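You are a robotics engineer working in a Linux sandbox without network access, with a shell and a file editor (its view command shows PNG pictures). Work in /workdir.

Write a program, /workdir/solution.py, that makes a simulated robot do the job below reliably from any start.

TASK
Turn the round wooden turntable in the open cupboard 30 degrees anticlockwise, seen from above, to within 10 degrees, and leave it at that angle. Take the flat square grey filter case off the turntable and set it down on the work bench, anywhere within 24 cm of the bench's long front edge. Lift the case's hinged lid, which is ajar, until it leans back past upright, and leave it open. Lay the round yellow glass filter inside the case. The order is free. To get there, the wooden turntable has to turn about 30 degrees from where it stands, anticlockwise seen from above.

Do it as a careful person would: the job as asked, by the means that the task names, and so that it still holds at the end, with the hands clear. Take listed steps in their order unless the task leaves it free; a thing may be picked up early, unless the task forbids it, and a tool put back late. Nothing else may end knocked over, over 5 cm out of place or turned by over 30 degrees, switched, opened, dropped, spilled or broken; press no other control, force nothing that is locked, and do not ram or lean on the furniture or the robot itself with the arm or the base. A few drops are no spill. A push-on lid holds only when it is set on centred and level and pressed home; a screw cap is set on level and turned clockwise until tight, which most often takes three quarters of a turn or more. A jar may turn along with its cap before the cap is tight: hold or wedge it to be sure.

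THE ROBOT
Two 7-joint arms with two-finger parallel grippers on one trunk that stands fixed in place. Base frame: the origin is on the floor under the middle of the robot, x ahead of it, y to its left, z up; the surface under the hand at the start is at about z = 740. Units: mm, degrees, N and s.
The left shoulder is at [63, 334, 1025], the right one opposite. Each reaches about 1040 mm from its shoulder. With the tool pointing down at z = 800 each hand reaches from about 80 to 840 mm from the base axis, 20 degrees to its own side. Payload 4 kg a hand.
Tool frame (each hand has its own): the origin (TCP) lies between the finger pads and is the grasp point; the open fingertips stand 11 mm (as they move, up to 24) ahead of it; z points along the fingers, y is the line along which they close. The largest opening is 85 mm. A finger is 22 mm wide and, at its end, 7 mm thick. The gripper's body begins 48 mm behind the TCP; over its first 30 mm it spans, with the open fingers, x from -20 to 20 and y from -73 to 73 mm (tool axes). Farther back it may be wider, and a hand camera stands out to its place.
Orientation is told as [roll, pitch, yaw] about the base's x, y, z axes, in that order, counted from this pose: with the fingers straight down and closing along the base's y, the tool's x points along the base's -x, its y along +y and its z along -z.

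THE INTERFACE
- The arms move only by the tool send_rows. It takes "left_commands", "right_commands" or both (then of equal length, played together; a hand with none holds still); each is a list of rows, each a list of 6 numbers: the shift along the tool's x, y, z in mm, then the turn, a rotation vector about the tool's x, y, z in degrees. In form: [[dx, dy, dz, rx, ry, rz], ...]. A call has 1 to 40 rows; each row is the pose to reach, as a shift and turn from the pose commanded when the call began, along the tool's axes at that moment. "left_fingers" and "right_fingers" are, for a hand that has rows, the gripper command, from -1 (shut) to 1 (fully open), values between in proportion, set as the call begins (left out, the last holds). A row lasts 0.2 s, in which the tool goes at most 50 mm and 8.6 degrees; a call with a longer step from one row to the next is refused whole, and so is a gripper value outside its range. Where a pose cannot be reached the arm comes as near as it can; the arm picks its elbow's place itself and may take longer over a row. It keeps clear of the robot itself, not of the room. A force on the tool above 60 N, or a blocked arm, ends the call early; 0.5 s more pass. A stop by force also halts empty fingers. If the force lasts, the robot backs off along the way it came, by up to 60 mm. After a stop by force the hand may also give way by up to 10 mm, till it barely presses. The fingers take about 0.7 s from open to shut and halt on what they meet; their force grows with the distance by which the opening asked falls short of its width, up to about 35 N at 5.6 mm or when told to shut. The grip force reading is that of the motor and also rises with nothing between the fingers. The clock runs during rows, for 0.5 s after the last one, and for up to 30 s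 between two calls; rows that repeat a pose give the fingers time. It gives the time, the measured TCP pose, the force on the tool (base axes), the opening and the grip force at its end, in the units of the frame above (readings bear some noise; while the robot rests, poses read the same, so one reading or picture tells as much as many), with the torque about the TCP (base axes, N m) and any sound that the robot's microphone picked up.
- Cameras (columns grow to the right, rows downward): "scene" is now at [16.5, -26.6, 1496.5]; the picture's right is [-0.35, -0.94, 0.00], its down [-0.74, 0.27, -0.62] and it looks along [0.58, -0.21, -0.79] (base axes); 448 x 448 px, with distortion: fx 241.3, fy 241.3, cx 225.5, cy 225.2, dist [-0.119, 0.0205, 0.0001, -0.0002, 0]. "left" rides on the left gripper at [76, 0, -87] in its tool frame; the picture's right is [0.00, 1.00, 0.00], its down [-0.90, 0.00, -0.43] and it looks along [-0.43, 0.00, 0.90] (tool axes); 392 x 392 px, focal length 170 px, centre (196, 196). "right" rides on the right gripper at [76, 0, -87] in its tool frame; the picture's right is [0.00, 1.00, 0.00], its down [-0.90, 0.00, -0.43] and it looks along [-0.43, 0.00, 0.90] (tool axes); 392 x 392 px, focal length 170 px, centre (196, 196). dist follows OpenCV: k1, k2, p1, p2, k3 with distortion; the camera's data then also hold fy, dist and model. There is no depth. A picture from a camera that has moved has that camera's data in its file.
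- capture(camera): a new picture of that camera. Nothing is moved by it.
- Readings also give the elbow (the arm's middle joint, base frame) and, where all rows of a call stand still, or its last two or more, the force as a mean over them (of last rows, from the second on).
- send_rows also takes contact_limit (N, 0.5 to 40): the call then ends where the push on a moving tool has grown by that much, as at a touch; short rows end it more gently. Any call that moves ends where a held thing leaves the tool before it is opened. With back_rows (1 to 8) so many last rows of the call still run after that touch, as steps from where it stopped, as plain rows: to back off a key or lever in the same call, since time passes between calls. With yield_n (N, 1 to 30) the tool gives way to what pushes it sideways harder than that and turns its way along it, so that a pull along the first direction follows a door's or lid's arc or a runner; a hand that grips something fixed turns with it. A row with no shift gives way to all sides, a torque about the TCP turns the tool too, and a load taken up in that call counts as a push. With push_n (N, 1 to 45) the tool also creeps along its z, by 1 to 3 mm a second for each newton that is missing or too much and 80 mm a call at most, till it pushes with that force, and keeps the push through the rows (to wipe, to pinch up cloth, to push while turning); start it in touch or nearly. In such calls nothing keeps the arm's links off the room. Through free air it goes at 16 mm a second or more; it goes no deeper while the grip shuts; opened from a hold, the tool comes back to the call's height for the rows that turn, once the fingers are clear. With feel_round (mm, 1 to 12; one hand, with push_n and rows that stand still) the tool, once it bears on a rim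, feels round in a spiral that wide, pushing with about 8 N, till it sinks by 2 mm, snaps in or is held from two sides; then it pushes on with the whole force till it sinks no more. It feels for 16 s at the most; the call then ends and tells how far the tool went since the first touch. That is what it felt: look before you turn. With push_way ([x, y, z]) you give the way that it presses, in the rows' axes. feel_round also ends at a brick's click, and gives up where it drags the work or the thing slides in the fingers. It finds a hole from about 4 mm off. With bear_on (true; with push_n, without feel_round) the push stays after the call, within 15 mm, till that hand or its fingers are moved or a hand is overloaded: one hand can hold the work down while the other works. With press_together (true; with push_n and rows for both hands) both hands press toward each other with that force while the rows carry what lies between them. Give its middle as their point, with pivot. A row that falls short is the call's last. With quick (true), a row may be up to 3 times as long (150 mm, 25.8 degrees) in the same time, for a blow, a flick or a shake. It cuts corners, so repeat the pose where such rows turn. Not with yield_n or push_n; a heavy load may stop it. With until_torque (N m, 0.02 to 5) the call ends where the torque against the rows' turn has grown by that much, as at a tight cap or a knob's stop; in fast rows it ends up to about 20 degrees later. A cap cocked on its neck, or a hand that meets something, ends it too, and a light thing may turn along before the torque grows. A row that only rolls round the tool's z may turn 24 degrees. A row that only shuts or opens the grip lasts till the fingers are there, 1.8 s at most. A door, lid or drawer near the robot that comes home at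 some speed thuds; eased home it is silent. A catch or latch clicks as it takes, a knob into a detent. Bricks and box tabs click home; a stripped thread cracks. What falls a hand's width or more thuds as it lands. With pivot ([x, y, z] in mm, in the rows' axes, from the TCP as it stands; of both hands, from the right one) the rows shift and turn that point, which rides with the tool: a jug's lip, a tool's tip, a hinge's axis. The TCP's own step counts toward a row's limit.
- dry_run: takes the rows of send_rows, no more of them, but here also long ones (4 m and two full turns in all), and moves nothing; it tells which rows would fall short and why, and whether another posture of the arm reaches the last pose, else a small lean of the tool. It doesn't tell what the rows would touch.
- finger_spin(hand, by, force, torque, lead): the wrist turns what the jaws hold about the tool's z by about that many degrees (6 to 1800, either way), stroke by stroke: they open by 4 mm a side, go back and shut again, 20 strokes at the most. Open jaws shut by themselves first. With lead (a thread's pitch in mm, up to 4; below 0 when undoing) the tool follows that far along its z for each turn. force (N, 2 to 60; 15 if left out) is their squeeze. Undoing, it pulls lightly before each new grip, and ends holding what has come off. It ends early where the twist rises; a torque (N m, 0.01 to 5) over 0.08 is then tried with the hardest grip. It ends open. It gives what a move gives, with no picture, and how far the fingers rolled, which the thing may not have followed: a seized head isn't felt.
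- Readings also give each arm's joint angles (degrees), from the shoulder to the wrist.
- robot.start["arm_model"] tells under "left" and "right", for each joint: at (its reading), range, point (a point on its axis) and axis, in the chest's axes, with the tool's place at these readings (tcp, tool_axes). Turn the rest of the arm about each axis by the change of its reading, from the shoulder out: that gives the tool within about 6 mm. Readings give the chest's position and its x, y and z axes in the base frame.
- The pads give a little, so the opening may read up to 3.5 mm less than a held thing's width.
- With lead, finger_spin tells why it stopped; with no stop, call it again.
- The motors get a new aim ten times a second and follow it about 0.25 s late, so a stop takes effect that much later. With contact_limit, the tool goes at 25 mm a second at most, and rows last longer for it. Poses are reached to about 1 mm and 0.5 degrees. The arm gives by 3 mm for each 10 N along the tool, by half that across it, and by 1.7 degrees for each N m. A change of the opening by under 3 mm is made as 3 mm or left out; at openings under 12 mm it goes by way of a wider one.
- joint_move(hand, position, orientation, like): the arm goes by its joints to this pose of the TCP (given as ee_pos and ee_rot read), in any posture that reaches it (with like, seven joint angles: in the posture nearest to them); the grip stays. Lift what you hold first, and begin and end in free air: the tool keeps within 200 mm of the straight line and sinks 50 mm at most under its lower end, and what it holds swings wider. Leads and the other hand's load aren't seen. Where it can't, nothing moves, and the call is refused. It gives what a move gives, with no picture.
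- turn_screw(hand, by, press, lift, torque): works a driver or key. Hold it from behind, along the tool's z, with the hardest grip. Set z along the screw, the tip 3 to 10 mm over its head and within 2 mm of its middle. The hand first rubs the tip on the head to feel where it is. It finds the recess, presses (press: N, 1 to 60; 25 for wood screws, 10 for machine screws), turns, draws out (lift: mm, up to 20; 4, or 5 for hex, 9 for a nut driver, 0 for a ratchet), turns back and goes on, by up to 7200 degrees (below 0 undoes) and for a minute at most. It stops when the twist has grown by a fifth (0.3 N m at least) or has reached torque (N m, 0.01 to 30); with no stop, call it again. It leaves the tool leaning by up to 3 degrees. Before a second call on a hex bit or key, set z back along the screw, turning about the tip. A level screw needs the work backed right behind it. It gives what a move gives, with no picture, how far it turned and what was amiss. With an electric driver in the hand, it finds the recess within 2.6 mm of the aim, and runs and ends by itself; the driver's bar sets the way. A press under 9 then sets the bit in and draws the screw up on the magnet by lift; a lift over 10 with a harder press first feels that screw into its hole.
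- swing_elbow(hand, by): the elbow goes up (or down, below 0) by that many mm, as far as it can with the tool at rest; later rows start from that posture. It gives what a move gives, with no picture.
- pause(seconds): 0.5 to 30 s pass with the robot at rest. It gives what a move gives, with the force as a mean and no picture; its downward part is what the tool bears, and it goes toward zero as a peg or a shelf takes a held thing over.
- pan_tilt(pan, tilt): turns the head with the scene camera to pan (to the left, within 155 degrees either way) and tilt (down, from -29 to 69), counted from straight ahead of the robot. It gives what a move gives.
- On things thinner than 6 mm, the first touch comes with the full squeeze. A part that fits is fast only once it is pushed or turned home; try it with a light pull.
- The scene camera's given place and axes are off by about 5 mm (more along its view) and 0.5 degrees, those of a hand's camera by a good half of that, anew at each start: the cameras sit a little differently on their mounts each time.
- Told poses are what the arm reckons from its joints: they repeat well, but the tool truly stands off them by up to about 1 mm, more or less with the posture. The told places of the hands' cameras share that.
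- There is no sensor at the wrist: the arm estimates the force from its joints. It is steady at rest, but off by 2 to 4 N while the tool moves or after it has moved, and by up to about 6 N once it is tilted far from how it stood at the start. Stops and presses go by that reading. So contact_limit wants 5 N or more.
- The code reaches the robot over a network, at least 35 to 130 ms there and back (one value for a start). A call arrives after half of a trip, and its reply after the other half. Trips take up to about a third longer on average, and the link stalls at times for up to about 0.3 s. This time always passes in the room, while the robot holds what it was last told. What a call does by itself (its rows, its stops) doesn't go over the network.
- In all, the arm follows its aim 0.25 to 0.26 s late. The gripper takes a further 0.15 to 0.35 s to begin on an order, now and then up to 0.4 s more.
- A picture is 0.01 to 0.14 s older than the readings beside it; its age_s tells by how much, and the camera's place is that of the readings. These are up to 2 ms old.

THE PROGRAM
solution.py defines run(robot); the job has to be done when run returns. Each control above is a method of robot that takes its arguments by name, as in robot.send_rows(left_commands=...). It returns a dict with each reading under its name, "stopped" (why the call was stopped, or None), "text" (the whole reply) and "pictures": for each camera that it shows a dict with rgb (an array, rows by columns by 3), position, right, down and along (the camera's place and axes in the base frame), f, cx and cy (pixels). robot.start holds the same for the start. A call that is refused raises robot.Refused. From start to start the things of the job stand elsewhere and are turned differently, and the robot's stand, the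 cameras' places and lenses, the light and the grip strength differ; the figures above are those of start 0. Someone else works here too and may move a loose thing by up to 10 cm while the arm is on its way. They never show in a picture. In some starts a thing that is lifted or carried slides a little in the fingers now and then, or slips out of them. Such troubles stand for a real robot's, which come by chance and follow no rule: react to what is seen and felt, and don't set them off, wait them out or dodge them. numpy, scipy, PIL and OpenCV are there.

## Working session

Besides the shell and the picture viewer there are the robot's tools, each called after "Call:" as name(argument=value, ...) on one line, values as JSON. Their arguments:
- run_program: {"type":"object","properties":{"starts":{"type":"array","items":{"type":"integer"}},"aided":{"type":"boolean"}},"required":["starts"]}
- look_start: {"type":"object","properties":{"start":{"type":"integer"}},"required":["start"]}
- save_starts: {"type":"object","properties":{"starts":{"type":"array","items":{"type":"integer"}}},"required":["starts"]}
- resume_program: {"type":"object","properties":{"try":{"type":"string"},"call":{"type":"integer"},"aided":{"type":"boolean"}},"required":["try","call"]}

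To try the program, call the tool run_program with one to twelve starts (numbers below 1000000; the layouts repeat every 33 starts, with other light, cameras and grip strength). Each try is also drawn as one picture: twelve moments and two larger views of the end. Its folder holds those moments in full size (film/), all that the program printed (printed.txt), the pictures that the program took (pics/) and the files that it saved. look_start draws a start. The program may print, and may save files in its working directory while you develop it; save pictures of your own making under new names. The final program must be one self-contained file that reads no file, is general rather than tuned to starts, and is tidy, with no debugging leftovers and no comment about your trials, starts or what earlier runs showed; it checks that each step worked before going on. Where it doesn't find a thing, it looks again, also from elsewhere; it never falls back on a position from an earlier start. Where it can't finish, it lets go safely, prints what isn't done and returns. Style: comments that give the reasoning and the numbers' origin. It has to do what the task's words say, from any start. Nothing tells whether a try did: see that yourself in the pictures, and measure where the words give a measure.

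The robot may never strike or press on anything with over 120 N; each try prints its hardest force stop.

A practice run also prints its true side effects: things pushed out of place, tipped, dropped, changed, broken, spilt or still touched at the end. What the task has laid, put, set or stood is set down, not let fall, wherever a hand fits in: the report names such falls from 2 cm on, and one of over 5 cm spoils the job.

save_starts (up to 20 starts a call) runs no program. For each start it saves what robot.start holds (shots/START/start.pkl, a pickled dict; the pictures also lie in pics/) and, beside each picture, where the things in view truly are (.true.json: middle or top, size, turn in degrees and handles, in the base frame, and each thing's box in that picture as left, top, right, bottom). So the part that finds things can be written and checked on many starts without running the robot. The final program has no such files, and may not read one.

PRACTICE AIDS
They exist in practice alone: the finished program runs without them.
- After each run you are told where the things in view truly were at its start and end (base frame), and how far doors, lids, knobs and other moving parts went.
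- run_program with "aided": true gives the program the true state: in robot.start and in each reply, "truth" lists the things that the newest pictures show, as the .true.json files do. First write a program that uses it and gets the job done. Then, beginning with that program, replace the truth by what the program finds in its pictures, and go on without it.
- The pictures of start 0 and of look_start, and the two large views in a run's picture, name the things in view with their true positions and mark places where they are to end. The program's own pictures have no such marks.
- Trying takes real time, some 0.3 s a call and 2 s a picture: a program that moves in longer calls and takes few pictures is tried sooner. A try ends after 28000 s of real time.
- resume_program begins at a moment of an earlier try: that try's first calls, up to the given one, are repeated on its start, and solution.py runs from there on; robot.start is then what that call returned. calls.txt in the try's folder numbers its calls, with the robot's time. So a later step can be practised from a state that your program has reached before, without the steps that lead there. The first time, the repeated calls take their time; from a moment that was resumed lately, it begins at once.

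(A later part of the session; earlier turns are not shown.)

Call:
run_program(starts=[443,444,445,452,427,428,413,414,415,416,417,418])

```text
start 443: the program ran to its end; ended at 293 s after 105 calls; force stops 0; side effects: none; picture: runs/108_start443/film.png
truly, at the start (base frame, mm): wooden turntable middle [910.0, -190.0, 973.0], turned to -0.0 degrees (shut 0.0, open 360.0); grey filter case middle [822.0, -103.0, 990.0], turned -81.0 degrees; bench front strip top [315.0, 0.0, 740.0], turned -90.0 degrees; grey filter case lid middle [827.0, -103.0, 1020.0], turned to 24.6 degrees (shut 0.0, open 125.0); yellow filter middle [327.0, 82.0, 743.0], turned -137.0 degrees; grey filter case top [823.0, -103.0, 986.0], turned -81.0 degrees; wide-angle lens front cap middle [482.0, 68.0, 841.0], turned -70.0 degrees; cupboard wing latch middle [540.0, -545.0, 1172.0], turned to 90.0 degrees (shut 0.0, open 90.0); wide-angle lens focus ring middle [482.0, 68.0, 804.0], turned to 0.0 degrees (shut 0.0, open 120.0); wide-angle lens middle [482.0, 68.0, 792.0], turned -70.0 degrees
truly, at the end (base frame, mm): wooden turntable middle [910.0, -190.0, 973.0], turned to 30.4 degrees (shut 0.0, open 360.0); grey filter case middle [333.0, -530.0, 747.0], turned -120.0 degrees; bench front strip top [315.0, 0.0, 740.0], turned -90.0 degrees; grey filter case lid middle [396.0, -567.0, 797.0], turned to 118.7 degrees (shut 0.0, open 125.0); yellow filter middle [334.0, -532.0, 747.0], turned -131.0 degrees; grey filter case top [333.0, -531.0, 743.0], turned -120.0 degrees; ultra-wide lens front cap middle [480.0, -70.0, 799.0], turned -115.0 degrees; ultra-wide lens focus ring middle [480.0, -70.0, 787.0], turned to 0.0 degrees (shut 0.0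, open 120.0); ultra-wide lens middle [480.0, -70.0, 771.0], turned -115.0 degrees; ultra-wide lens aperture ring middle [480.0, -70.0, 760.0], turned to 0.0 degrees (shut 0.0, open 51.0); right cupboard door middle [646.0, -455.0, 990.0], turned to 128.0 degrees (shut 0.0, open 128.0); wide-angle lens front cap middle [482.0, 68.0, 841.0], turned -70.0 degrees; reportage lens front cap middle [572.0, 0.0, 829.0], turned -82.0 degrees; wide-angle lens focus ring middle [482.0, 68.0, 804.0], turned to 0.0 degrees (shut 0.0, open 120.0); reportage lens focus ring middle [572.0, 0.0, 799.0], turned to 0.0 degrees (shut 0.0, open 120.0); wide-angle lens middle [482.0, 68.0, 792.0], turned -70.0 degrees
truly, parts that move: wooden turntable turns from 0 (shut) to 360 (open) degrees: -0 at the start, -0 to 30.4 on the way, 30.4 at the end; grey filter case lid turns from 0 (shut) to 125 (open) degrees: 24.6 at the start, 22.2 to 118.8 on the way, 118.7 at the end; cupboard wing latch turns from 0 (shut) to 90 (open) degrees: 90 at the start, 90 to 90 on the way, 90 at the end; wide-angle lens focus ring turns from 0 (shut) to 120 (open) degrees: 0 at the start, 0 to 0 on the way, 0 at the end; right cupboard door turns from 0 (shut) to 128 (open) degrees: 128 at the start, 128 to 128 on the way, 128 at the end; left cupboard door turns from 0 (shut) to 125 (open) degrees: 0 at the start, 0 to 0 on the way, 0 at the end; macro lens aperture ring turns from 0 (shut) to 60 (open) degrees: 0 at the start, 0 to 0 on the way, 0 at the end; macro lens focus ring turns from 0 (shut) to 120 (open) degrees: 0 at the start, 0 to 0 on the way, 0 at the end
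Done: turntable at 30 degrees, lid at 118 degrees.

start 444: the program ran to its end; ended at 290 s after 109 calls; force stops 0; side effects: none; picture: runs/108_start444/film.png
truly, at the start (base frame, mm): wooden turntable middle [910.0, -190.0, 973.0], turned to -0.0 degrees (shut 0.0, open 360.0); grey filter case middle [854.0, -118.0, 990.0], turned -72.0 degrees; bench front strip top [315.0, 0.0, 740.0], turned -90.0 degrees; grey filter case lid middle [859.0, -117.0, 1020.0], turned to 24.6 degrees (shut 0.0, open 125.0); yellow filter middle [321.0, 82.0, 743.0], turned -117.0 degrees; grey filter case top [855.0, -118.0, 986.0], turned -72.0 degrees; wide-angle lens front cap middle [482.0, 68.0, 841.0], turned -70.0 degrees; wide-angle lens focus ring middle [482.0, 68.0, 804.0], turned to 0.0 degrees (shut 0.0, open 120.0); wide-angle lens middle [482.0, 68.0, 792.0], turned -70.0 degrees; reportage lens front cap middle [572.0, 0.0, 829.0], turned -82.0 degrees; ultra-wide lens front cap middle [480.0, -70.0, 799.0], turned -115.0 degrees
truly, at the end (base frame, mm): wooden turntable middle [910.0, -190.0, 973.0], turned to 28.7 degrees (shut 0.0, open 360.0); grey filter case middle [335.0, -530.0, 747.0], turned -120.0 degrees; bench front strip top [315.0, 0.0, 740.0], turned -90.0 degrees; grey filter case lid middle [399.0, -566.0, 797.0], turned to 118.8 degrees (shut 0.0, open 125.0); yellow filter middle [337.0, -531.0, 747.0], turned -117.0 degrees; grey filter case top [336.0, -530.0, 743.0], turned -120.0 degrees; ultra-wide lens front cap middle [480.0, -70.0, 799.0], turned -115.0 degrees; ultra-wide lens focus ring middle [480.0, -70.0, 787.0], turned to 0.0 degrees (shut 0.0, open 120.0); ultra-wide lens middle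 [480.0, -70.0, 771.0], turned -115.0 degrees; ultra-wide lens aperture ring middle [480.0, -70.0, 760.0], turned to 0.0 degrees (shut 0.0, open 51.0); right cupboard door middle [646.0, -455.0, 990.0], turned to 128.0 degrees (shut 0.0, open 128.0); wide-angle lens front cap middle [482.0, 68.0, 841.0], turned -70.0 degrees; reportage lens front cap middle [572.0, 0.0, 829.0], turned -82.0 degrees; wide-angle lens focus ring middle [482.0, 68.0, 804.0], turned to 0.0 degrees (shut 0.0, open 120.0); reportage lens focus ring middle [572.0, 0.0, 799.0], turned to 0.0 degrees (shut 0.0, open 120.0); wide-angle lens middle [482.0, 68.0, 792.0], turned -70.0 degrees
truly, parts that move: wooden turntable turns from 0 (shut) to 360 (open) degrees: -0 at the start, -0.1 to 28.7 on the way, 28.7 at the end; grey filter case lid turns from 0 (shut) to 125 (open) degrees: 24.6 at the start, 23 to 118.8 on the way, 118.8 at the end; wide-angle lens focus ring turns from 0 (shut) to 120 (open) degrees: 0 at the start, 0 to 0 on the way, 0 at the end; right cupboard door turns from 0 (shut) to 128 (open) degrees: 128 at the start, 128 to 128 on the way, 128 at the end; cupboard wing latch turns from 0 (shut) to 90 (open) degrees: 90 at the start, 90 to 90 on the way, 90 at the end; ultra-wide lens focus ring turns from 0 (shut) to 120 (open) degrees: 0 at the start, 0 to 0 on the way, 0 at the end; telephoto lens aperture ring turns from 0 (shut) to 51 (open) degrees: 0 at the start, 0 to 0 on the way, 0 at the end; left cupboard door turns from 0 (shut) to 125 (open) degrees: 0 at the start, 0 to 0 on the way, 0 at the end
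Done: turntable at 29 degrees, lid at 118 degrees.

start 445: the program ran to its end; ended at 323 s after 121 calls; force stops 0; side effects: none; picture: runs/108_start445/film.png
truly, at the start (base frame, mm): wooden turntable middle [910.0, -190.0, 973.0], turned to -0.0 degrees (shut 0.0, open 360.0); grey filter case middle [832.0, -114.0, 990.0], turned 45.0 degrees; bench front strip top [315.0, 0.0, 740.0], turned -90.0 degrees; grey filter case lid middle [828.0, -110.0, 1020.0], turned to 24.6 degrees (shut 0.0, open 125.0); yellow filter middle [360.0, 55.0, 743.0], turned -128.0 degrees; grey filter case top [831.0, -113.0, 986.0], turned 45.0 degrees; wide-angle lens front cap middle [482.0, 68.0, 841.0], turned -70.0 degrees; right cupboard door middle [646.0, -455.0, 990.0], turned to 128.0 degrees (shut 0.0, open 128.0); wide-angle lens focus ring middle [482.0, 68.0, 804.0], turned to 0.0 degrees (shut 0.0, open 120.0); wide-angle lens middle [482.0, 68.0, 792.0], turned -70.0 degrees
truly, at the end (base frame, mm): wooden turntable middle [911.0, -189.0, 973.0], turned to 31.6 degrees (shut 0.0, open 360.0); grey filter case middle [338.0, -142.0, 747.0], turned -60.0 degrees; bench front strip top [315.0, 0.0, 740.0], turned -90.0 degrees; grey filter case lid middle [401.0, -104.0, 797.0], turned to 118.7 degrees (shut 0.0, open 125.0); yellow filter middle [338.0, -141.0, 747.0], turned 142.0 degrees; grey filter case top [338.0, -141.0, 743.0], turned -60.0 degrees; ultra-wide lens front cap middle [480.0, -70.0, 799.0], turned -115.0 degrees; ultra-wide lens focus ring middle [480.0, -70.0, 787.0], turned to 0.0 degrees (shut 0.0, open 120.0); ultra-wide lens middle [480.0, -70.0, 771.0], turned -115.0 degrees; right cupboard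 door middle [646.0, -455.0, 990.0], turned to 128.0 degrees (shut 0.0, open 128.0); wide-angle lens front cap middle [482.0, 68.0, 841.0], turned -70.0 degrees; reportage lens front cap middle [572.0, 0.0, 829.0], turned -82.0 degrees; wide-angle lens focus ring middle [482.0, 68.0, 804.0], turned to 0.0 degrees (shut 0.0, open 120.0); reportage lens focus ring middle [572.0, 0.0, 799.0], turned to 0.0 degrees (shut 0.0, open 120.0); wide-angle lens middle [482.0, 68.0, 792.0], turned -70.0 degrees; reportage lens middle [572.0, 0.0, 786.0], turned -82.0 degrees
truly, parts that move: wooden turntable turns from 0 (shut) to 360 (open) degrees: -0 at the start, -29.5 to 31.6 on the way, 31.6 at the end; grey filter case lid turns from 0 (shut) to 125 (open) degrees: 24.6 at the start, 22.7 to 118.8 on the way, 118.7 at the end; right cupboard door turns from 0 (shut) to 128 (open) degrees: 128 at the start, 128 to 128 on the way, 128 at the end; wide-angle lens focus ring turns from 0 (shut) to 120 (open) degrees: 0 at the start, 0 to 0 on the way, 0 at the end; telephoto lens aperture ring turns from 0 (shut) to 51 (open) degrees: 0 at the start, 0 to 0 on the way, 0 at the end; portrait lens focus ring turns from 0 (shut) to 120 (open) degrees: 0 at the start, 0 to 0 on the way, 0 at the end; telephoto lens focus ring turns from 0 (shut) to 120 (open) degrees: 0 at the start, 0 to 0 on the way, 0 at the end; macro lens aperture ring turns from 0 (shut) to 60 (open) degrees: 0 at the start, 0 to 0 on the way, 0 at the end
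Done: turntable at 30 degrees, lid at 119 degrees.

start 452: the program ran to its end; ended at 337 s after 144 calls; force stops 0; side effects: none; picture: runs/108_start452/film.png
truly, at the start (base frame, mm): wooden turntable middle [910.0, -190.0, 973.0], turned to -0.0 degrees (shut 0.0, open 360.0); grey filter case middle [848.0, -123.0, 990.0], turned -4.0 degrees; bench front strip top [315.0, 0.0, 740.0], turned -90.0 degrees; grey filter case lid middle [848.0, -118.0, 1020.0], turned to 24.6 degrees (shut 0.0, open 125.0); yellow filter middle [221.0, 22.0, 743.0], turned 169.0 degrees; grey filter case top [848.0, -122.0, 986.0], turned -4.0 degrees; wide-angle lens front cap middle [482.0, 68.0, 841.0], turned -70.0 degrees; wide-angle lens focus ring middle [482.0, 68.0, 804.0], turned to 0.0 degrees (shut 0.0, open 120.0); cupboard wing latch middle [540.0, -545.0, 1172.0], turned to 90.0 degrees (shut 0.0, open 90.0); wide-angle lens middle [482.0, 68.0, 792.0], turned -70.0 degrees; reportage lens front cap middle [572.0, 0.0, 829.0], turned -82.0 degrees
truly, at the end (base frame, mm): wooden turntable middle [910.0, -189.0, 973.0], turned to 30.5 degrees (shut 0.0, open 360.0); grey filter case middle [356.0, -257.0, 747.0], turned 179.0 degrees; bench front strip top [315.0, 0.0, 740.0], turned -90.0 degrees; grey filter case lid middle [355.0, -330.0, 797.0], turned to 118.3 degrees (shut 0.0, open 125.0); yellow filter middle [355.0, -259.0, 747.0], turned 173.0 degrees; grey filter case top [356.0, -258.0, 743.0], turned 179.0 degrees; ultra-wide lens front cap middle [480.0, -70.0, 799.0], turned -115.0 degrees; ultra-wide lens focus ring middle [480.0, -70.0, 787.0], turned to 0.0 degrees (shut 0.0, open 120.0); ultra-wide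 lens middle [480.0, -70.0, 771.0], turned -115.0 degrees; ultra-wide lens aperture ring middle [480.0, -70.0, 760.0], turned to 0.0 degrees (shut 0.0, open 51.0); right cupboard door middle [646.0, -455.0, 990.0], turned to 128.0 degrees (shut 0.0, open 128.0); cupboard wing latch middle [540.0, -545.0, 1172.0], turned to 90.0 degrees (shut 0.0, open 90.0); wide-angle lens front cap middle [482.0, 68.0, 841.0], turned -70.0 degrees; reportage lens front cap middle [572.0, 0.0, 829.0], turned -82.0 degrees; wide-angle lens focus ring middle [482.0, 68.0, 804.0], turned to 0.0 degrees (shut 0.0, open 120.0); reportage lens focus ring middle [572.0, 0.0, 799.0], turned to 0.0 degrees (shut 0.0, open 120.0)
truly, parts that move: wooden turntable turns from 0 (shut) to 360 (open) degrees: -0 at the start, -0 to 30.5 on the way, 30.5 at the end; grey filter case lid turns from 0 (shut) to 125 (open) degrees: 24.6 at the start, 24.6 to 118.4 on the way, 118.3 at the end; wide-angle lens focus ring turns from 0 (shut) to 120 (open) degrees: 0 at the start, 0 to 0 on the way, 0 at the end; cupboard wing latch turns from 0 (shut) to 90 (open) degrees: 90 at the start, 90 to 90 on the way, 90 at the end; right cupboard door turns from 0 (shut) to 128 (open) degrees: 128 at the start, 128 to 128 on the way, 128 at the end; telephoto lens aperture ring turns from 0 (shut) to 51 (open) degrees: 0 at the start, 0 to 0 on the way, 0 at the end; telephoto lens focus ring turns from 0 (shut) to 120 (open) degrees: 0 at the start, 0 to 0 on the way, 0 at the end; ultra-wide lens focus ring turns from 0 (shut) to 120 (open) degrees: 0 at the start, 0 to 0 on the way, 0 at the end
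setting the case on the bench: stopped in row 34 (right hand): the held thing left the tool; the commanded pose is now the measured one
Done: turntable at 30 degrees, lid at 124 degrees.

start 427: the program ran to its end; ended at 308 s after 142 calls; force stops 0; side effects: none; picture: runs/108_start427/film.png
truly, at the start (base frame, mm): wooden turntable middle [960.0, -190.0, 973.0], turned to -0.0 degrees (shut 0.0, open 360.0); grey filter case middle [896.0, -121.0, 990.0], turned -85.0 degrees; bench front strip top [365.0, 0.0, 740.0], turned -90.0 degrees; grey filter case lid middle [901.0, -121.0, 1020.0], turned to 24.6 degrees (shut 0.0, open 125.0); yellow filter middle [405.0, 62.0, 743.0], turned -3.0 degrees; grey filter case top [897.0, -121.0, 986.0], turned -85.0 degrees; wide-angle lens front cap middle [532.0, 68.0, 841.0], turned -70.0 degrees; right cupboard door middle [696.0, -455.0, 990.0], turned to 128.0 degrees (shut 0.0, open 128.0); wide-angle lens focus ring middle [532.0, 68.0, 804.0], turned to 0.0 degrees (shut 0.0, open 120.0)
truly, at the end (base frame, mm): wooden turntable middle [960.0, -190.0, 973.0], turned to 29.5 degrees (shut 0.0, open 360.0); grey filter case middle [403.0, -257.0, 747.0], turned -180.0 degrees; bench front strip top [365.0, 0.0, 740.0], turned -90.0 degrees; grey filter case lid middle [403.0, -330.0, 798.0], turned to 118.2 degrees (shut 0.0, open 125.0); yellow filter middle [404.0, -257.0, 747.0], turned 87.0 degrees; grey filter case top [403.0, -258.0, 743.0], turned -180.0 degrees; ultra-wide lens front cap middle [530.0, -70.0, 799.0], turned -115.0 degrees; ultra-wide lens focus ring middle [530.0, -70.0, 787.0], turned to 0.0 degrees (shut 0.0, open 120.0); ultra-wide lens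 middle [530.0, -70.0, 771.0], turned -115.0 degrees; ultra-wide lens aperture ring middle [530.0, -70.0, 760.0], turned to 0.0 degrees (shut 0.0, open 51.0); right cupboard door middle [696.0, -455.0, 990.0], turned to 128.0 degrees (shut 0.0, open 128.0); wide-angle lens front cap middle [532.0, 68.0, 841.0], turned -70.0 degrees; reportage lens front cap middle [622.0, 0.0, 829.0], turned -82.0 degrees; wide-angle lens focus ring middle [532.0, 68.0, 804.0], turned to 0.0 degrees (shut 0.0, open 120.0); reportage lens focus ring middle [622.0, 0.0, 799.0], turned to 0.0 degrees (shut 0.0, open 120.0); wide-angle lens middle [532.0, 68.0, 792.0], turned -70.0 degrees
truly, parts that move: wooden turntable turns from 0 (shut) to 360 (open) degrees: -0 at the start, -0 to 29.5 on the way, 29.5 at the end; grey filter case lid turns from 0 (shut) to 125 (open) degrees: 24.6 at the start, 21.3 to 118.4 on the way, 118.2 at the end; right cupboard door turns from 0 (shut) to 128 (open) degrees: 128 at the start, 128 to 128 on the way, 128 at the end; wide-angle lens focus ring turns from 0 (shut) to 120 (open) degrees: 0 at the start, 0 to 0 on the way, 0 at the end; cupboard wing latch turns from 0 (shut) to 90 (open) degrees: 90 at the start, 90 to 90 on the way, 90 at the end; macro lens aperture ring turns from 0 (shut) to 60 (open) degrees: 0 at the start, 0 to 0 on the way, 0 at the end; left cupboard door turns from 0 (shut) to 125 (open) degrees: 0 at the start, 0 to 0 on the way, 0 at the end; macro lens focus ring turns from 0 (shut) to 120 (open) degrees: 0 at the start, 0 to 0 on the way, 0 at the end
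setting the case on the bench: stopped in row 20 (right hand): the held thing left the tool; the commanded pose is now the measured one
Done: turntable at 30 degrees, lid at 121 degrees.

start 428: the program ran to its end; ended at 250 s after 101 calls; force stops 0; side effects: none; picture: runs/108_start428/film.png
truly, at the start (base frame, mm): wooden turntable middle [910.0, -190.0, 973.0], turned to -0.0 degrees (shut 0.0, open 360.0); grey filter case middle [844.0, -119.0, 990.0], turned -56.0 degrees; bench front strip top [315.0, 0.0, 740.0], turned -90.0 degrees; grey filter case lid middle [848.0, -116.0, 1020.0], turned to 24.6 degrees (shut 0.0, open 125.0); yellow filter middle [360.0, 64.0, 743.0], turned 110.0 degrees; grey filter case top [845.0, -118.0, 986.0], turned -56.0 degrees; wide-angle lens front cap middle [482.0, 68.0, 841.0], turned -70.0 degrees; wide-angle lens focus ring middle [482.0, 68.0, 804.0], turned to 0.0 degrees (shut 0.0, open 120.0); wide-angle lens middle [482.0, 68.0, 792.0], turned -70.0 degrees; reportage lens front cap middle [572.0, 0.0, 829.0], turned -82.0 degrees
truly, at the end (base frame, mm): wooden turntable middle [910.0, -190.0, 973.0], turned to 29.0 degrees (shut 0.0, open 360.0); grey filter case middle [339.0, -142.0, 747.0], turned -60.0 degrees; bench front strip top [315.0, 0.0, 740.0], turned -90.0 degrees; grey filter case lid middle [403.0, -106.0, 797.0], turned to 118.5 degrees (shut 0.0, open 125.0); yellow filter middle [340.0, -142.0, 747.0], turned 155.0 degrees; grey filter case top [340.0, -142.0, 743.0], turned -60.0 degrees; ultra-wide lens front cap middle [480.0, -70.0, 799.0], turned -115.0 degrees; ultra-wide lens focus ring middle [480.0, -70.0, 787.0], turned to 0.0 degrees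 (shut 0.0, open 120.0); ultra-wide lens middle [480.0, -70.0, 771.0], turned -115.0 degrees; right cupboard door middle [646.0, -455.0, 990.0], turned to 128.0 degrees (shut 0.0, open 128.0); wide-angle lens front cap middle [482.0, 68.0, 841.0], turned -70.0 degrees; reportage lens front cap middle [572.0, 0.0, 829.0], turned -82.0 degrees; wide-angle lens focus ring middle [482.0, 68.0, 804.0], turned to 0.0 degrees (shut 0.0, open 120.0); reportage lens focus ring middle [572.0, 0.0, 799.0], turned to 0.0 degrees (shut 0.0, open 120.0); wide-angle lens middle [482.0, 68.0, 792.0], turned -70.0 degrees; reportage lens middle [572.0, 0.0, 786.0], turned -82.0 degrees
truly, parts that move: wooden turntable turns from 0 (shut) to 360 (open) degrees: -0 at the start, -0 to 29 on the way, 29 at the end; grey filter case lid turns from 0 (shut) to 125 (open) degrees: 24.6 at the start, 22.4 to 118.6 on the way, 118.5 at the end; wide-angle lens focus ring turns from 0 (shut) to 120 (open) degrees: 0 at the start, 0 to 0 on the way, 0 at the end; right cupboard door turns from 0 (shut) to 128 (open) degrees: 128 at the start, 128 to 128 on the way, 128 at the end; cupboard wing latch turns from 0 (shut) to 90 (open) degrees: 90 at the start, 90 to 90 on the way, 90 at the end; telephoto lens aperture ring turns from 0 (shut) to 51 (open) degrees: 0 at the start, 0 to 0 on the way, 0 at the end; telephoto lens focus ring turns from 0 (shut) to 120 (open) degrees: 0 at the start, 0 to 0 on the way, 0 at the end; portrait lens focus ring turns from 0 (shut) to 120 (open) degrees: 0 at the start, 0 to 0 on the way, 0 at the end
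Done: turntable at 28 degrees, lid at 116 degrees.

start 413: the program ran to its end; ended at 209 s after 94 calls; force stops 0; side effects: none; picture: runs/108_start413/film.png
truly, at the start (base frame, mm): wooden turntable middle [910.0, -240.0, 973.0], turned to -0.0 degrees (shut 0.0, open 360.0); grey filter case middle [834.0, -134.0, 990.0], turned -135.0 degrees; bench front strip top [315.0, -50.0, 740.0], turned -90.0 degrees; grey filter case lid middle [838.0, -138.0, 1020.0], turned to 24.6 degrees (shut 0.0, open 125.0); yellow filter middle [226.0, 29.0, 743.0], turned -176.0 degrees; grey filter case top [835.0, -135.0, 986.0], turned -135.0 degrees; wide-angle lens front cap middle [482.0, 18.0, 841.0], turned -70.0 degrees; wide-angle lens focus ring middle [482.0, 18.0, 804.0], turned to 0.0 degrees (shut 0.0, open 120.0); wide-angle lens middle [482.0, 18.0, 792.0], turned -70.0 degrees; cupboard wing latch middle [540.0, -595.0, 1172.0], turned to 90.0 degrees (shut 0.0, open 90.0)
truly, at the end (base frame, mm): wooden turntable middle [910.0, -240.0, 973.0], turned to 29.2 degrees (shut 0.0, open 360.0); grey filter case middle [359.0, -258.0, 747.0], turned 180.0 degrees; bench front strip top [315.0, -50.0, 740.0], turned -90.0 degrees; grey filter case lid middle [359.0, -332.0, 798.0], turned to 118.2 degrees (shut 0.0, open 125.0); yellow filter middle [359.0, -261.0, 747.0], turned -176.0 degrees; grey filter case top [359.0, -259.0, 743.0], turned 180.0 degrees; ultra-wide lens front cap middle [480.0, -120.0, 799.0], turned -115.0 degrees; ultra-wide lens focus ring middle [480.0, -120.0, 787.0], turned to 0.0 degrees (shut 0.0, open 120.0); ultra-wide lens middle [480.0, -120.0, 771.0], turned -115.0 degrees; ultra-wide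 lens aperture ring middle [480.0, -120.0, 760.0], turned to 0.0 degrees (shut 0.0, open 51.0); wide-angle lens front cap middle [482.0, 18.0, 841.0], turned -70.0 degrees; reportage lens front cap middle [572.0, -50.0, 829.0], turned -82.0 degrees; wide-angle lens focus ring middle [482.0, 18.0, 804.0], turned to 0.0 degrees (shut 0.0, open 120.0); wide-angle lens middle [482.0, 18.0, 792.0], turned -70.0 degrees; reportage lens focus ring middle [572.0, -50.0, 799.0], turned to 0.0 degrees (shut 0.0, open 120.0); reportage lens middle [572.0, -50.0, 786.0], turned -82.0 degrees
truly, parts that move: wooden turntable turns from 0 (shut) to 360 (open) degrees: -0 at the start, -0 to 29.2 on the way, 29.2 at the end; grey filter case lid turns from 0 (shut) to 125 (open) degrees: 24.6 at the start, 24.5 to 118.2 on the way, 118.2 at the end; wide-angle lens focus ring turns from 0 (shut) to 120 (open) degrees: 0 at the start, 0 to 0 on the way, 0 at the end; cupboard wing latch turns from 0 (shut) to 90 (open) degrees: 90 at the start, 90 to 90 on the way, 90 at the end; right cupboard door turns from 0 (shut) to 128 (open) degrees: 128 at the start, 128 to 128 on the way, 128 at the end; telephoto lens aperture ring turns from 0 (shut) to 51 (open) degrees: 0 at the start, 0 to 0 on the way, 0 at the end; ultra-wide lens focus ring turns from 0 (shut) to 120 (open) degrees: 0 at the start, 0 to 0 on the way, 0 at the end; portrait lens focus ring turns from 0 (shut) to 120 (open) degrees: 0 at the start, 0 to 0 on the way, 0 at the end
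Done: turntable at 30 degrees, lid at 122 degrees.

start 414: the program ran to its end; ended at 208 s after 94 calls; force stops 0; side effects: none; picture: runs/108_start414/film.png
truly, at the start (base frame, mm): wooden turntable middle [910.0, -140.0, 973.0], turned to -0.0 degrees (shut 0.0, open 360.0); grey filter case middle [834.0, -35.0, 990.0], turned -135.0 degrees; bench front strip top [315.0, 50.0, 740.0], turned -90.0 degrees; grey filter case lid middle [838.0, -38.0, 1020.0], turned to 24.6 degrees (shut 0.0, open 125.0); yellow filter middle [259.0, 146.0, 743.0], turned 56.0 degrees; grey filter case top [835.0, -35.0, 986.0], turned -135.0 degrees; wide-angle lens front cap middle [482.0, 118.0, 841.0], turned -70.0 degrees; cupboard wing latch middle [540.0, -495.0, 1172.0], turned to 90.0 degrees (shut 0.0, open 90.0); wide-angle lens focus ring middle [482.0, 118.0, 804.0], turned to 0.0 degrees (shut 0.0, open 120.0); wide-angle lens middle [482.0, 118.0, 792.0], turned -70.0 degrees; reportage lens front cap middle [572.0, 50.0, 829.0], turned -82.0 degrees; ultra-wide lens front cap middle [480.0, -20.0, 799.0], turned -115.0 degrees; right cupboard door middle [646.0, -405.0, 990.0], turned to 128.0 degrees (shut 0.0, open 128.0)
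truly, at the end (base frame, mm): wooden turntable middle [910.0, -140.0, 973.0], turned to 29.5 degrees (shut 0.0, open 360.0); grey filter case middle [355.0, -260.0, 747.0], turned 179.0 degrees; bench front strip top [315.0, 50.0, 740.0], turned -90.0 degrees; grey filter case lid middle [354.0, -333.0, 798.0], turned to 118.0 degrees (shut 0.0, open 125.0); yellow filter middle [355.0, -262.0, 747.0], turned 56.0 degrees; grey filter case top [355.0, -261.0, 743.0], turned 179.0 degrees; ultra-wide lens front cap middle [480.0, -20.0, 799.0], turned -115.0 degrees; right cupboard door middle [646.0, -405.0, 990.0], turned to 128.0 degrees (shut 0.0, open 128.0); ultra-wide lens focus ring middle [480.0, -20.0, 787.0], turned to 0.0 degrees (shut 0.0, open 120.0); ultra-wide lens middle [480.0, -20.0, 771.0], turned -115.0 degrees; ultra-wide lens aperture ring middle [480.0, -20.0, 760.0], turned to 0.0 degrees (shut 0.0, open 51.0); reportage lens front cap middle [572.0, 50.0, 829.0], turned -82.0 degrees; camera battery middle [506.0, -541.0, 750.0], turned -70.0 degrees; wide-angle lens front cap middle [482.0, 118.0, 841.0], turned -70.0 degrees
truly, parts that move: wooden turntable turns from 0 (shut) to 360 (open) degrees: -0 at the start, -0.2 to 29.5 on the way, 29.5 at the end; grey filter case lid turns from 0 (shut) to 125 (open) degrees: 24.6 at the start, 24 to 118 on the way, 118 at the end; cupboard wing latch turns from 0 (shut) to 90 (open) degrees: 90 at the start, 90 to 90 on the way, 90 at the end; wide-angle lens focus ring turns from 0 (shut) to 120 (open) degrees: 0 at the start, 0 to 0 on the way, 0 at the end; right cupboard door turns from 0 (shut) to 128 (open) degrees: 128 at the start, 128 to 128 on the way, 128 at the end; telephoto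 lens aperture ring turns from 0 (shut) to 51 (open) degrees: 0 at the start, 0 to 0 on the way, 0 at the end; telephoto lens focus ring turns from 0 (shut) to 120 (open) degrees: 0 at the start, 0 to 0 on the way, 0 at the end; ultra-wide lens focus ring turns from 0 (shut) to 120 (open) degrees: 0 at the start, 0 to 0 on the way, 0 at the end
Done: turntable at 29 degrees, lid at 120 degrees.

start 415: the program ran to its end; ended at 207 s after 91 calls; force stops 0; side effects: none; picture: runs/108_start415/film.png
truly, at the start (base frame, mm): wooden turntable middle [910.0, -140.0, 973.0], turned to -0.0 degrees (shut 0.0, open 360.0); grey filter case middle [834.0, -35.0, 990.0], turned -135.0 degrees; bench front strip top [315.0, 50.0, 740.0], turned -90.0 degrees; grey filter case lid middle [838.0, -38.0, 1020.0], turned to 24.6 degrees (shut 0.0, open 125.0); yellow filter middle [271.0, 144.0, 743.0], turned -76.0 degrees; grey filter case top [835.0, -35.0, 986.0], turned -135.0 degrees; cupboard wing latch middle [540.0, -495.0, 1172.0], turned to 90.0 degrees (shut 0.0, open 90.0); wide-angle lens front cap middle [482.0, 118.0, 841.0], turned -70.0 degrees; ultra-wide lens front cap middle [480.0, -20.0, 799.0], turned -115.0 degrees
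truly, at the end (base frame, mm): wooden turntable middle [910.0, -140.0, 973.0], turned to 28.9 degrees (shut 0.0, open 360.0); grey filter case middle [358.0, -257.0, 747.0], turned -179.0 degrees; bench front strip top [315.0, 50.0, 740.0], turned -90.0 degrees; grey filter case lid middle [359.0, -330.0, 797.0], turned to 118.6 degrees (shut 0.0, open 125.0); yellow filter middle [358.0, -259.0, 747.0], turned -76.0 degrees; grey filter case top [358.0, -258.0, 743.0], turned -179.0 degrees; ultra-wide lens front cap middle [480.0, -20.0, 799.0], turned -115.0 degrees; right cupboard door middle [646.0, -405.0, 990.0], turned to 128.0 degrees (shut 0.0, open 128.0); ultra-wide lens focus ring middle [480.0, -20.0, 787.0], turned to 0.0 degrees (shut 0.0, open 120.0); ultra-wide lens middle [480.0, -20.0, 771.0], turned -115.0 degrees; ultra-wide lens aperture ring middle [480.0, -20.0, 760.0], turned to 0.0 degrees (shut 0.0, open 51.0); rear lens cap middle [480.0, -20.0, 747.0], turned -115.0 degrees; reportage lens front cap middle [572.0, 50.0, 829.0], turned -82.0 degrees; camera battery middle [506.0, -541.0, 750.0], turned -70.0 degrees; wide-angle lens front cap middle [482.0, 118.0, 841.0], turned -70.0 degrees; reportage lens focus ring middle [572.0, 50.0, 799.0], turned to 0.0 degrees (shut 0.0, open 120.0)
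truly, parts that move: wooden turntable turns from 0 (shut) to 360 (open) degrees: -0 at the start, -0 to 28.9 on the way, 28.9 at the end; grey filter case lid turns from 0 (shut) to 125 (open) degrees: 24.6 at the start, 24 to 118.6 on the way, 118.6 at the end; cupboard wing latch turns from 0 (shut) to 90 (open) degrees: 90 at the start, 90 to 90 on the way, 90 at the end; right cupboard door turns from 0 (shut) to 128 (open) degrees: 128 at the start, 128 to 128 on the way, 128 at the end; telephoto lens aperture ring turns from 0 (shut) to 51 (open) degrees: 0 at the start, 0 to 0 on the way, 0 at the end; telephoto lens focus ring turns from 0 (shut) to 120 (open) degrees: 0 at the start, 0 to 0 on the way, 0 at the end; portrait lens focus ring turns from 0 (shut) to 120 (open) degrees: 0 at the start, 0 to 0 on the way, 0 at the end; macro lens aperture ring turns from 0 (shut) to 60 (open) degrees: 0 at the start, 0 to 0 on the way, 0 at the end
Done: turntable at 28 degrees, lid at 123 degrees.

start 416: the program ran to its end; ended at 206 s after 88 calls; force stops 0; side effects: none; picture: runs/108_start416/film.png
truly, at the start (base frame, mm): wooden turntable middle [910.0, -190.0, 973.0], turned to -0.0 degrees (shut 0.0, open 360.0); grey filter case middle [834.0, -85.0, 990.0], turned -135.0 degrees; bench front strip top [315.0, 0.0, 740.0], turned -90.0 degrees; grey filter case lid middle [838.0, -88.0, 1020.0], turned to 24.6 degrees (shut 0.0, open 125.0); yellow filter middle [373.0, 120.0, 743.0], turned 79.0 degrees; grey filter case top [835.0, -85.0, 986.0], turned -135.0 degrees; wide-angle lens front cap middle [482.0, 68.0, 841.0], turned -70.0 degrees; cupboard wing latch middle [540.0, -545.0, 1172.0], turned to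 90.0 degrees (shut 0.0, open 90.0); wide-angle lens focus ring middle [482.0, 68.0, 804.0], turned to 0.0 degrees (shut 0.0, open 120.0); wide-angle lens middle [482.0, 68.0, 792.0], turned -70.0 degrees; ultra-wide lens front cap middle [480.0, -70.0, 799.0], turned -115.0 degrees
truly, at the end (base frame, mm): wooden turntable middle [910.0, -190.0, 973.0], turned to 29.1 degrees (shut 0.0, open 360.0); grey filter case middle [355.0, -257.0, 747.0], turned 180.0 degrees; bench front strip top [315.0, 0.0, 740.0], turned -90.0 degrees; grey filter case lid middle [354.0, -330.0, 798.0], turned to 118.0 degrees (shut 0.0, open 125.0); yellow filter middle [356.0, -258.0, 747.0], turned 169.0 degrees; grey filter case top [355.0, -257.0, 743.0], turned 180.0 degrees; ultra-wide lens front cap middle [480.0, -70.0, 799.0], turned -115.0 degrees; ultra-wide lens focus ring middle [480.0, -70.0, 787.0], turned to 0.0 degrees (shut 0.0, open 120.0); ultra-wide lens middle [480.0, -70.0, 771.0], turned -115.0 degrees; ultra-wide lens aperture ring middle [480.0, -70.0, 760.0], turned to 0.0 degrees (shut 0.0, open 51.0); right cupboard door middle [646.0, -455.0, 990.0], turned to 128.0 degrees (shut 0.0, open 128.0); cupboard wing latch middle [540.0, -545.0, 1172.0], turned to 90.0 degrees (shut 0.0, open 90.0); wide-angle lens front cap middle [482.0, 68.0, 841.0], turned -70.0 degrees; reportage lens front cap middle [572.0, 0.0, 829.0], turned -82.0 degrees; wide-angle lens focus ring middle [482.0, 68.0, 804.0], turned to 0.0 degrees (shut 0.0, open 120.0); reportage lens focus ring middle [572.0, 0.0, 799.0], turned to 0.0 degrees (shut 0.0, open 120.0)
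truly, parts that move: wooden turntable turns from 0 (shut) to 360 (open) degrees: -0 at the start, -0 to 29.1 on the way, 29.1 at the end; grey filter case lid turns from 0 (shut) to 125 (open) degrees: 24.6 at the start, 23.7 to 118 on the way, 118 at the end; cupboard wing latch turns from 0 (shut) to 90 (open) degrees: 90 at the start, 90 to 90 on the way, 90 at the end; wide-angle lens focus ring turns from 0 (shut) to 120 (open) degrees: 0 at the start, 0 to 0 on the way, 0 at the end; right cupboard door turns from 0 (shut) to 128 (open) degrees: 128 at the start, 128 to 128 on the way, 128 at the end; telephoto lens aperture ring turns from 0 (shut) to 51 (open) degrees: 0 at the start, 0 to 0 on the way, 0 at the end; portrait lens focus ring turns from 0 (shut) to 120 (open) degrees: 0 at the start, 0 to 0 on the way, 0 at the end; telephoto lens focus ring turns from 0 (shut) to 120 (open) degrees: 0 at the start, 0 to 0 on the way, 0 at the end
Done: turntable at 29 degrees, lid at 122 degrees.

start 417: the program ran to its end; ended at 271 s after 124 calls; force stops 0; side effects: none; picture: runs/108_start417/film.png
truly, at the start (base frame, mm): wooden turntable middle [960.0, -190.0, 973.0], turned to -0.0 degrees (shut 0.0, open 360.0); grey filter case middle [884.0, -85.0, 990.0], turned -135.0 degrees; bench front strip top [365.0, 0.0, 740.0], turned -90.0 degrees; grey filter case lid middle [888.0, -88.0, 1020.0], turned to 24.6 degrees (shut 0.0, open 125.0); yellow filter middle [342.0, 70.0, 743.0], turned -71.0 degrees; grey filter case top [885.0, -85.0, 986.0], turned -135.0 degrees; wide-angle lens front cap middle [532.0, 68.0, 841.0], turned -70.0 degrees
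truly, at the end (base frame, mm): wooden turntable middle [960.0, -190.0, 973.0], turned to 28.8 degrees (shut 0.0, open 360.0); grey filter case middle [403.0, -257.0, 747.0], turned 180.0 degrees; bench front strip top [365.0, 0.0, 740.0], turned -90.0 degrees; grey filter case lid middle [403.0, -331.0, 797.0], turned to 118.6 degrees (shut 0.0, open 125.0); yellow filter middle [402.0, -260.0, 747.0], turned -70.0 degrees; grey filter case top [403.0, -258.0, 743.0], turned 180.0 degrees; ultra-wide lens front cap middle [530.0, -70.0, 799.0], turned -115.0 degrees; ultra-wide lens focus ring middle [530.0, -70.0, 787.0], turned to 0.0 degrees (shut 0.0, open 120.0); ultra-wide lens middle [530.0, -70.0, 771.0], turned -115.0 degrees; ultra-wide lens aperture ring middle [530.0, -70.0, 760.0], turned to 0.0 degrees (shut 0.0, open 51.0); right cupboard door middle [696.0, -455.0, 990.0], turned to 128.0 degrees (shut 0.0, open 128.0); wide-angle lens front cap middle [532.0, 68.0, 841.0], turned -70.0 degrees; reportage lens front cap middle [622.0, 0.0, 829.0], turned -82.0 degrees; wide-angle lens focus ring middle [532.0, 68.0, 804.0], turned to 0.0 degrees (shut 0.0, open 120.0); reportage lens focus ring middle [622.0, 0.0, 799.0], turned to 0.0 degrees (shut 0.0, open 120.0); wide-angle lens middle [532.0, 68.0, 792.0], turned -70.0 degrees
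truly, parts that move: wooden turntable turns from 0 (shut) to 360 (open) degrees: -0 at the start, -0 to 28.8 on the way, 28.8 at the end; grey filter case lid turns from 0 (shut) to 125 (open) degrees: 24.6 at the start, 21.4 to 118.6 on the way, 118.6 at the end; right cupboard door turns from 0 (shut) to 128 (open) degrees: 128 at the start, 128 to 128 on the way, 128 at the end; cupboard wing latch turns from 0 (shut) to 90 (open) degrees: 90 at the start, 90 to 90 on the way, 90 at the end; left cupboard door turns from 0 (shut) to 125 (open) degrees: 0 at the start, 0 to 0 on the way, 0 at the end; macro lens aperture ring turns from 0 (shut) to 60 (open) degrees: 0 at the start, 0 to 0 on the way, 0 at the end; wide-angle lens focus ring turns from 0 (shut) to 120 (open) degrees: 0 at the start, 0 to 0 on the way, 0 at the end; macro lens focus ring turns from 0 (shut) to 120 (open) degrees: 0 at the start, 0 to 0 on the way, 0 at the end
opening the lid: the case is no longer where it was
Done: turntable at 28 degrees, lid at 124 degrees.

start 418: the program ran to its end; ended at 204 s after 92 calls; force stops 0; side effects: none; picture: runs/108_start418/film.png
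truly, at the start (base frame, mm): wooden turntable middle [910.0, -140.0, 973.0], turned to -0.0 degrees (shut 0.0, open 360.0); grey filter case middle [834.0, -35.0, 990.0], turned -135.0 degrees; bench front strip top [315.0, 50.0, 740.0], turned -90.0 degrees; grey filter case lid middle [838.0, -38.0, 1020.0], turned to 24.6 degrees (shut 0.0, open 125.0); yellow filter middle [374.0, 85.0, 743.0], turned 153.0 degrees; grey filter case top [835.0, -35.0, 986.0], turned -135.0 degrees; wide-angle lens front cap middle [482.0, 118.0, 841.0], turned -70.0 degrees; cupboard wing latch middle [540.0, -495.0, 1172.0], turned to 90.0 degrees (shut 0.0, open 90.0); wide-angle lens focus ring middle [482.0, 118.0, 804.0], turned to 0.0 degrees (shut 0.0, open 120.0); wide-angle lens middle [482.0, 118.0, 792.0], turned -70.0 degrees; reportage lens front cap middle [572.0, 50.0, 829.0], turned -82.0 degrees
truly, at the end (base frame, mm): wooden turntable middle [910.0, -140.0, 973.0], turned to 28.5 degrees (shut 0.0, open 360.0); grey filter case middle [365.0, -256.0, 747.0], turned -180.0 degrees; bench front strip top [315.0, 50.0, 740.0], turned -90.0 degrees; grey filter case lid middle [365.0, -329.0, 797.0], turned to 118.4 degrees (shut 0.0, open 125.0); yellow filter middle [365.0, -257.0, 747.0], turned 153.0 degrees; grey filter case top [365.0, -256.0, 743.0], turned -180.0 degrees; ultra-wide lens front cap middle [480.0, -20.0, 799.0], turned -115.0 degrees; right cupboard door middle [646.0, -405.0, 990.0], turned to 128.0 degrees (shut 0.0, open 128.0); ultra-wide lens focus ring middle [480.0, -20.0, 787.0], turned to 0.0 degrees (shut 0.0, open 120.0); ultra-wide lens middle [480.0, -20.0, 771.0], turned -115.0 degrees; ultra-wide lens aperture ring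 middle [480.0, -20.0, 760.0], turned to 0.0 degrees (shut 0.0, open 51.0); reportage lens front cap middle [572.0, 50.0, 829.0], turned -82.0 degrees; camera battery middle [506.0, -541.0, 750.0], turned -70.0 degrees; wide-angle lens front cap middle [482.0, 118.0, 841.0], turned -70.0 degrees; reportage lens focus ring middle [572.0, 50.0, 799.0], turned to 0.0 degrees (shut 0.0, open 120.0)
truly, parts that move: wooden turntable turns from 0 (shut) to 360 (open) degrees: -0 at the start, -0 to 28.5 on the way, 28.5 at the end; grey filter case lid turns from 0 (shut) to 125 (open) degrees: 24.6 at the start, 24.4 to 118.5 on the way, 118.4 at the end; cupboard wing latch turns from 0 (shut) to 90 (open) degrees: 90 at the start, 90 to 90 on the way, 90 at the end; wide-angle lens focus ring turns from 0 (shut) to 120 (open) degrees: 0 at the start, 0 to 0 on the way, 0 at the end; right cupboard door turns from 0 (shut) to 128 (open) degrees: 128 at the start, 128 to 128 on the way, 128 at the end; telephoto lens aperture ring turns from 0 (shut) to 51 (open) degrees: 0 at the start, 0 to 0 on the way, 0 at the end; telephoto lens focus ring turns from 0 (shut) to 120 (open) degrees: 0 at the start, 0 to 0 on the way, 0 at the end; portrait lens focus ring turns from 0 (shut) to 120 (open) degrees: 0 at the start, 0 to 0 on the way, 0 at the end
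Done: turntable at 28 degrees, lid at 123 degrees.
```

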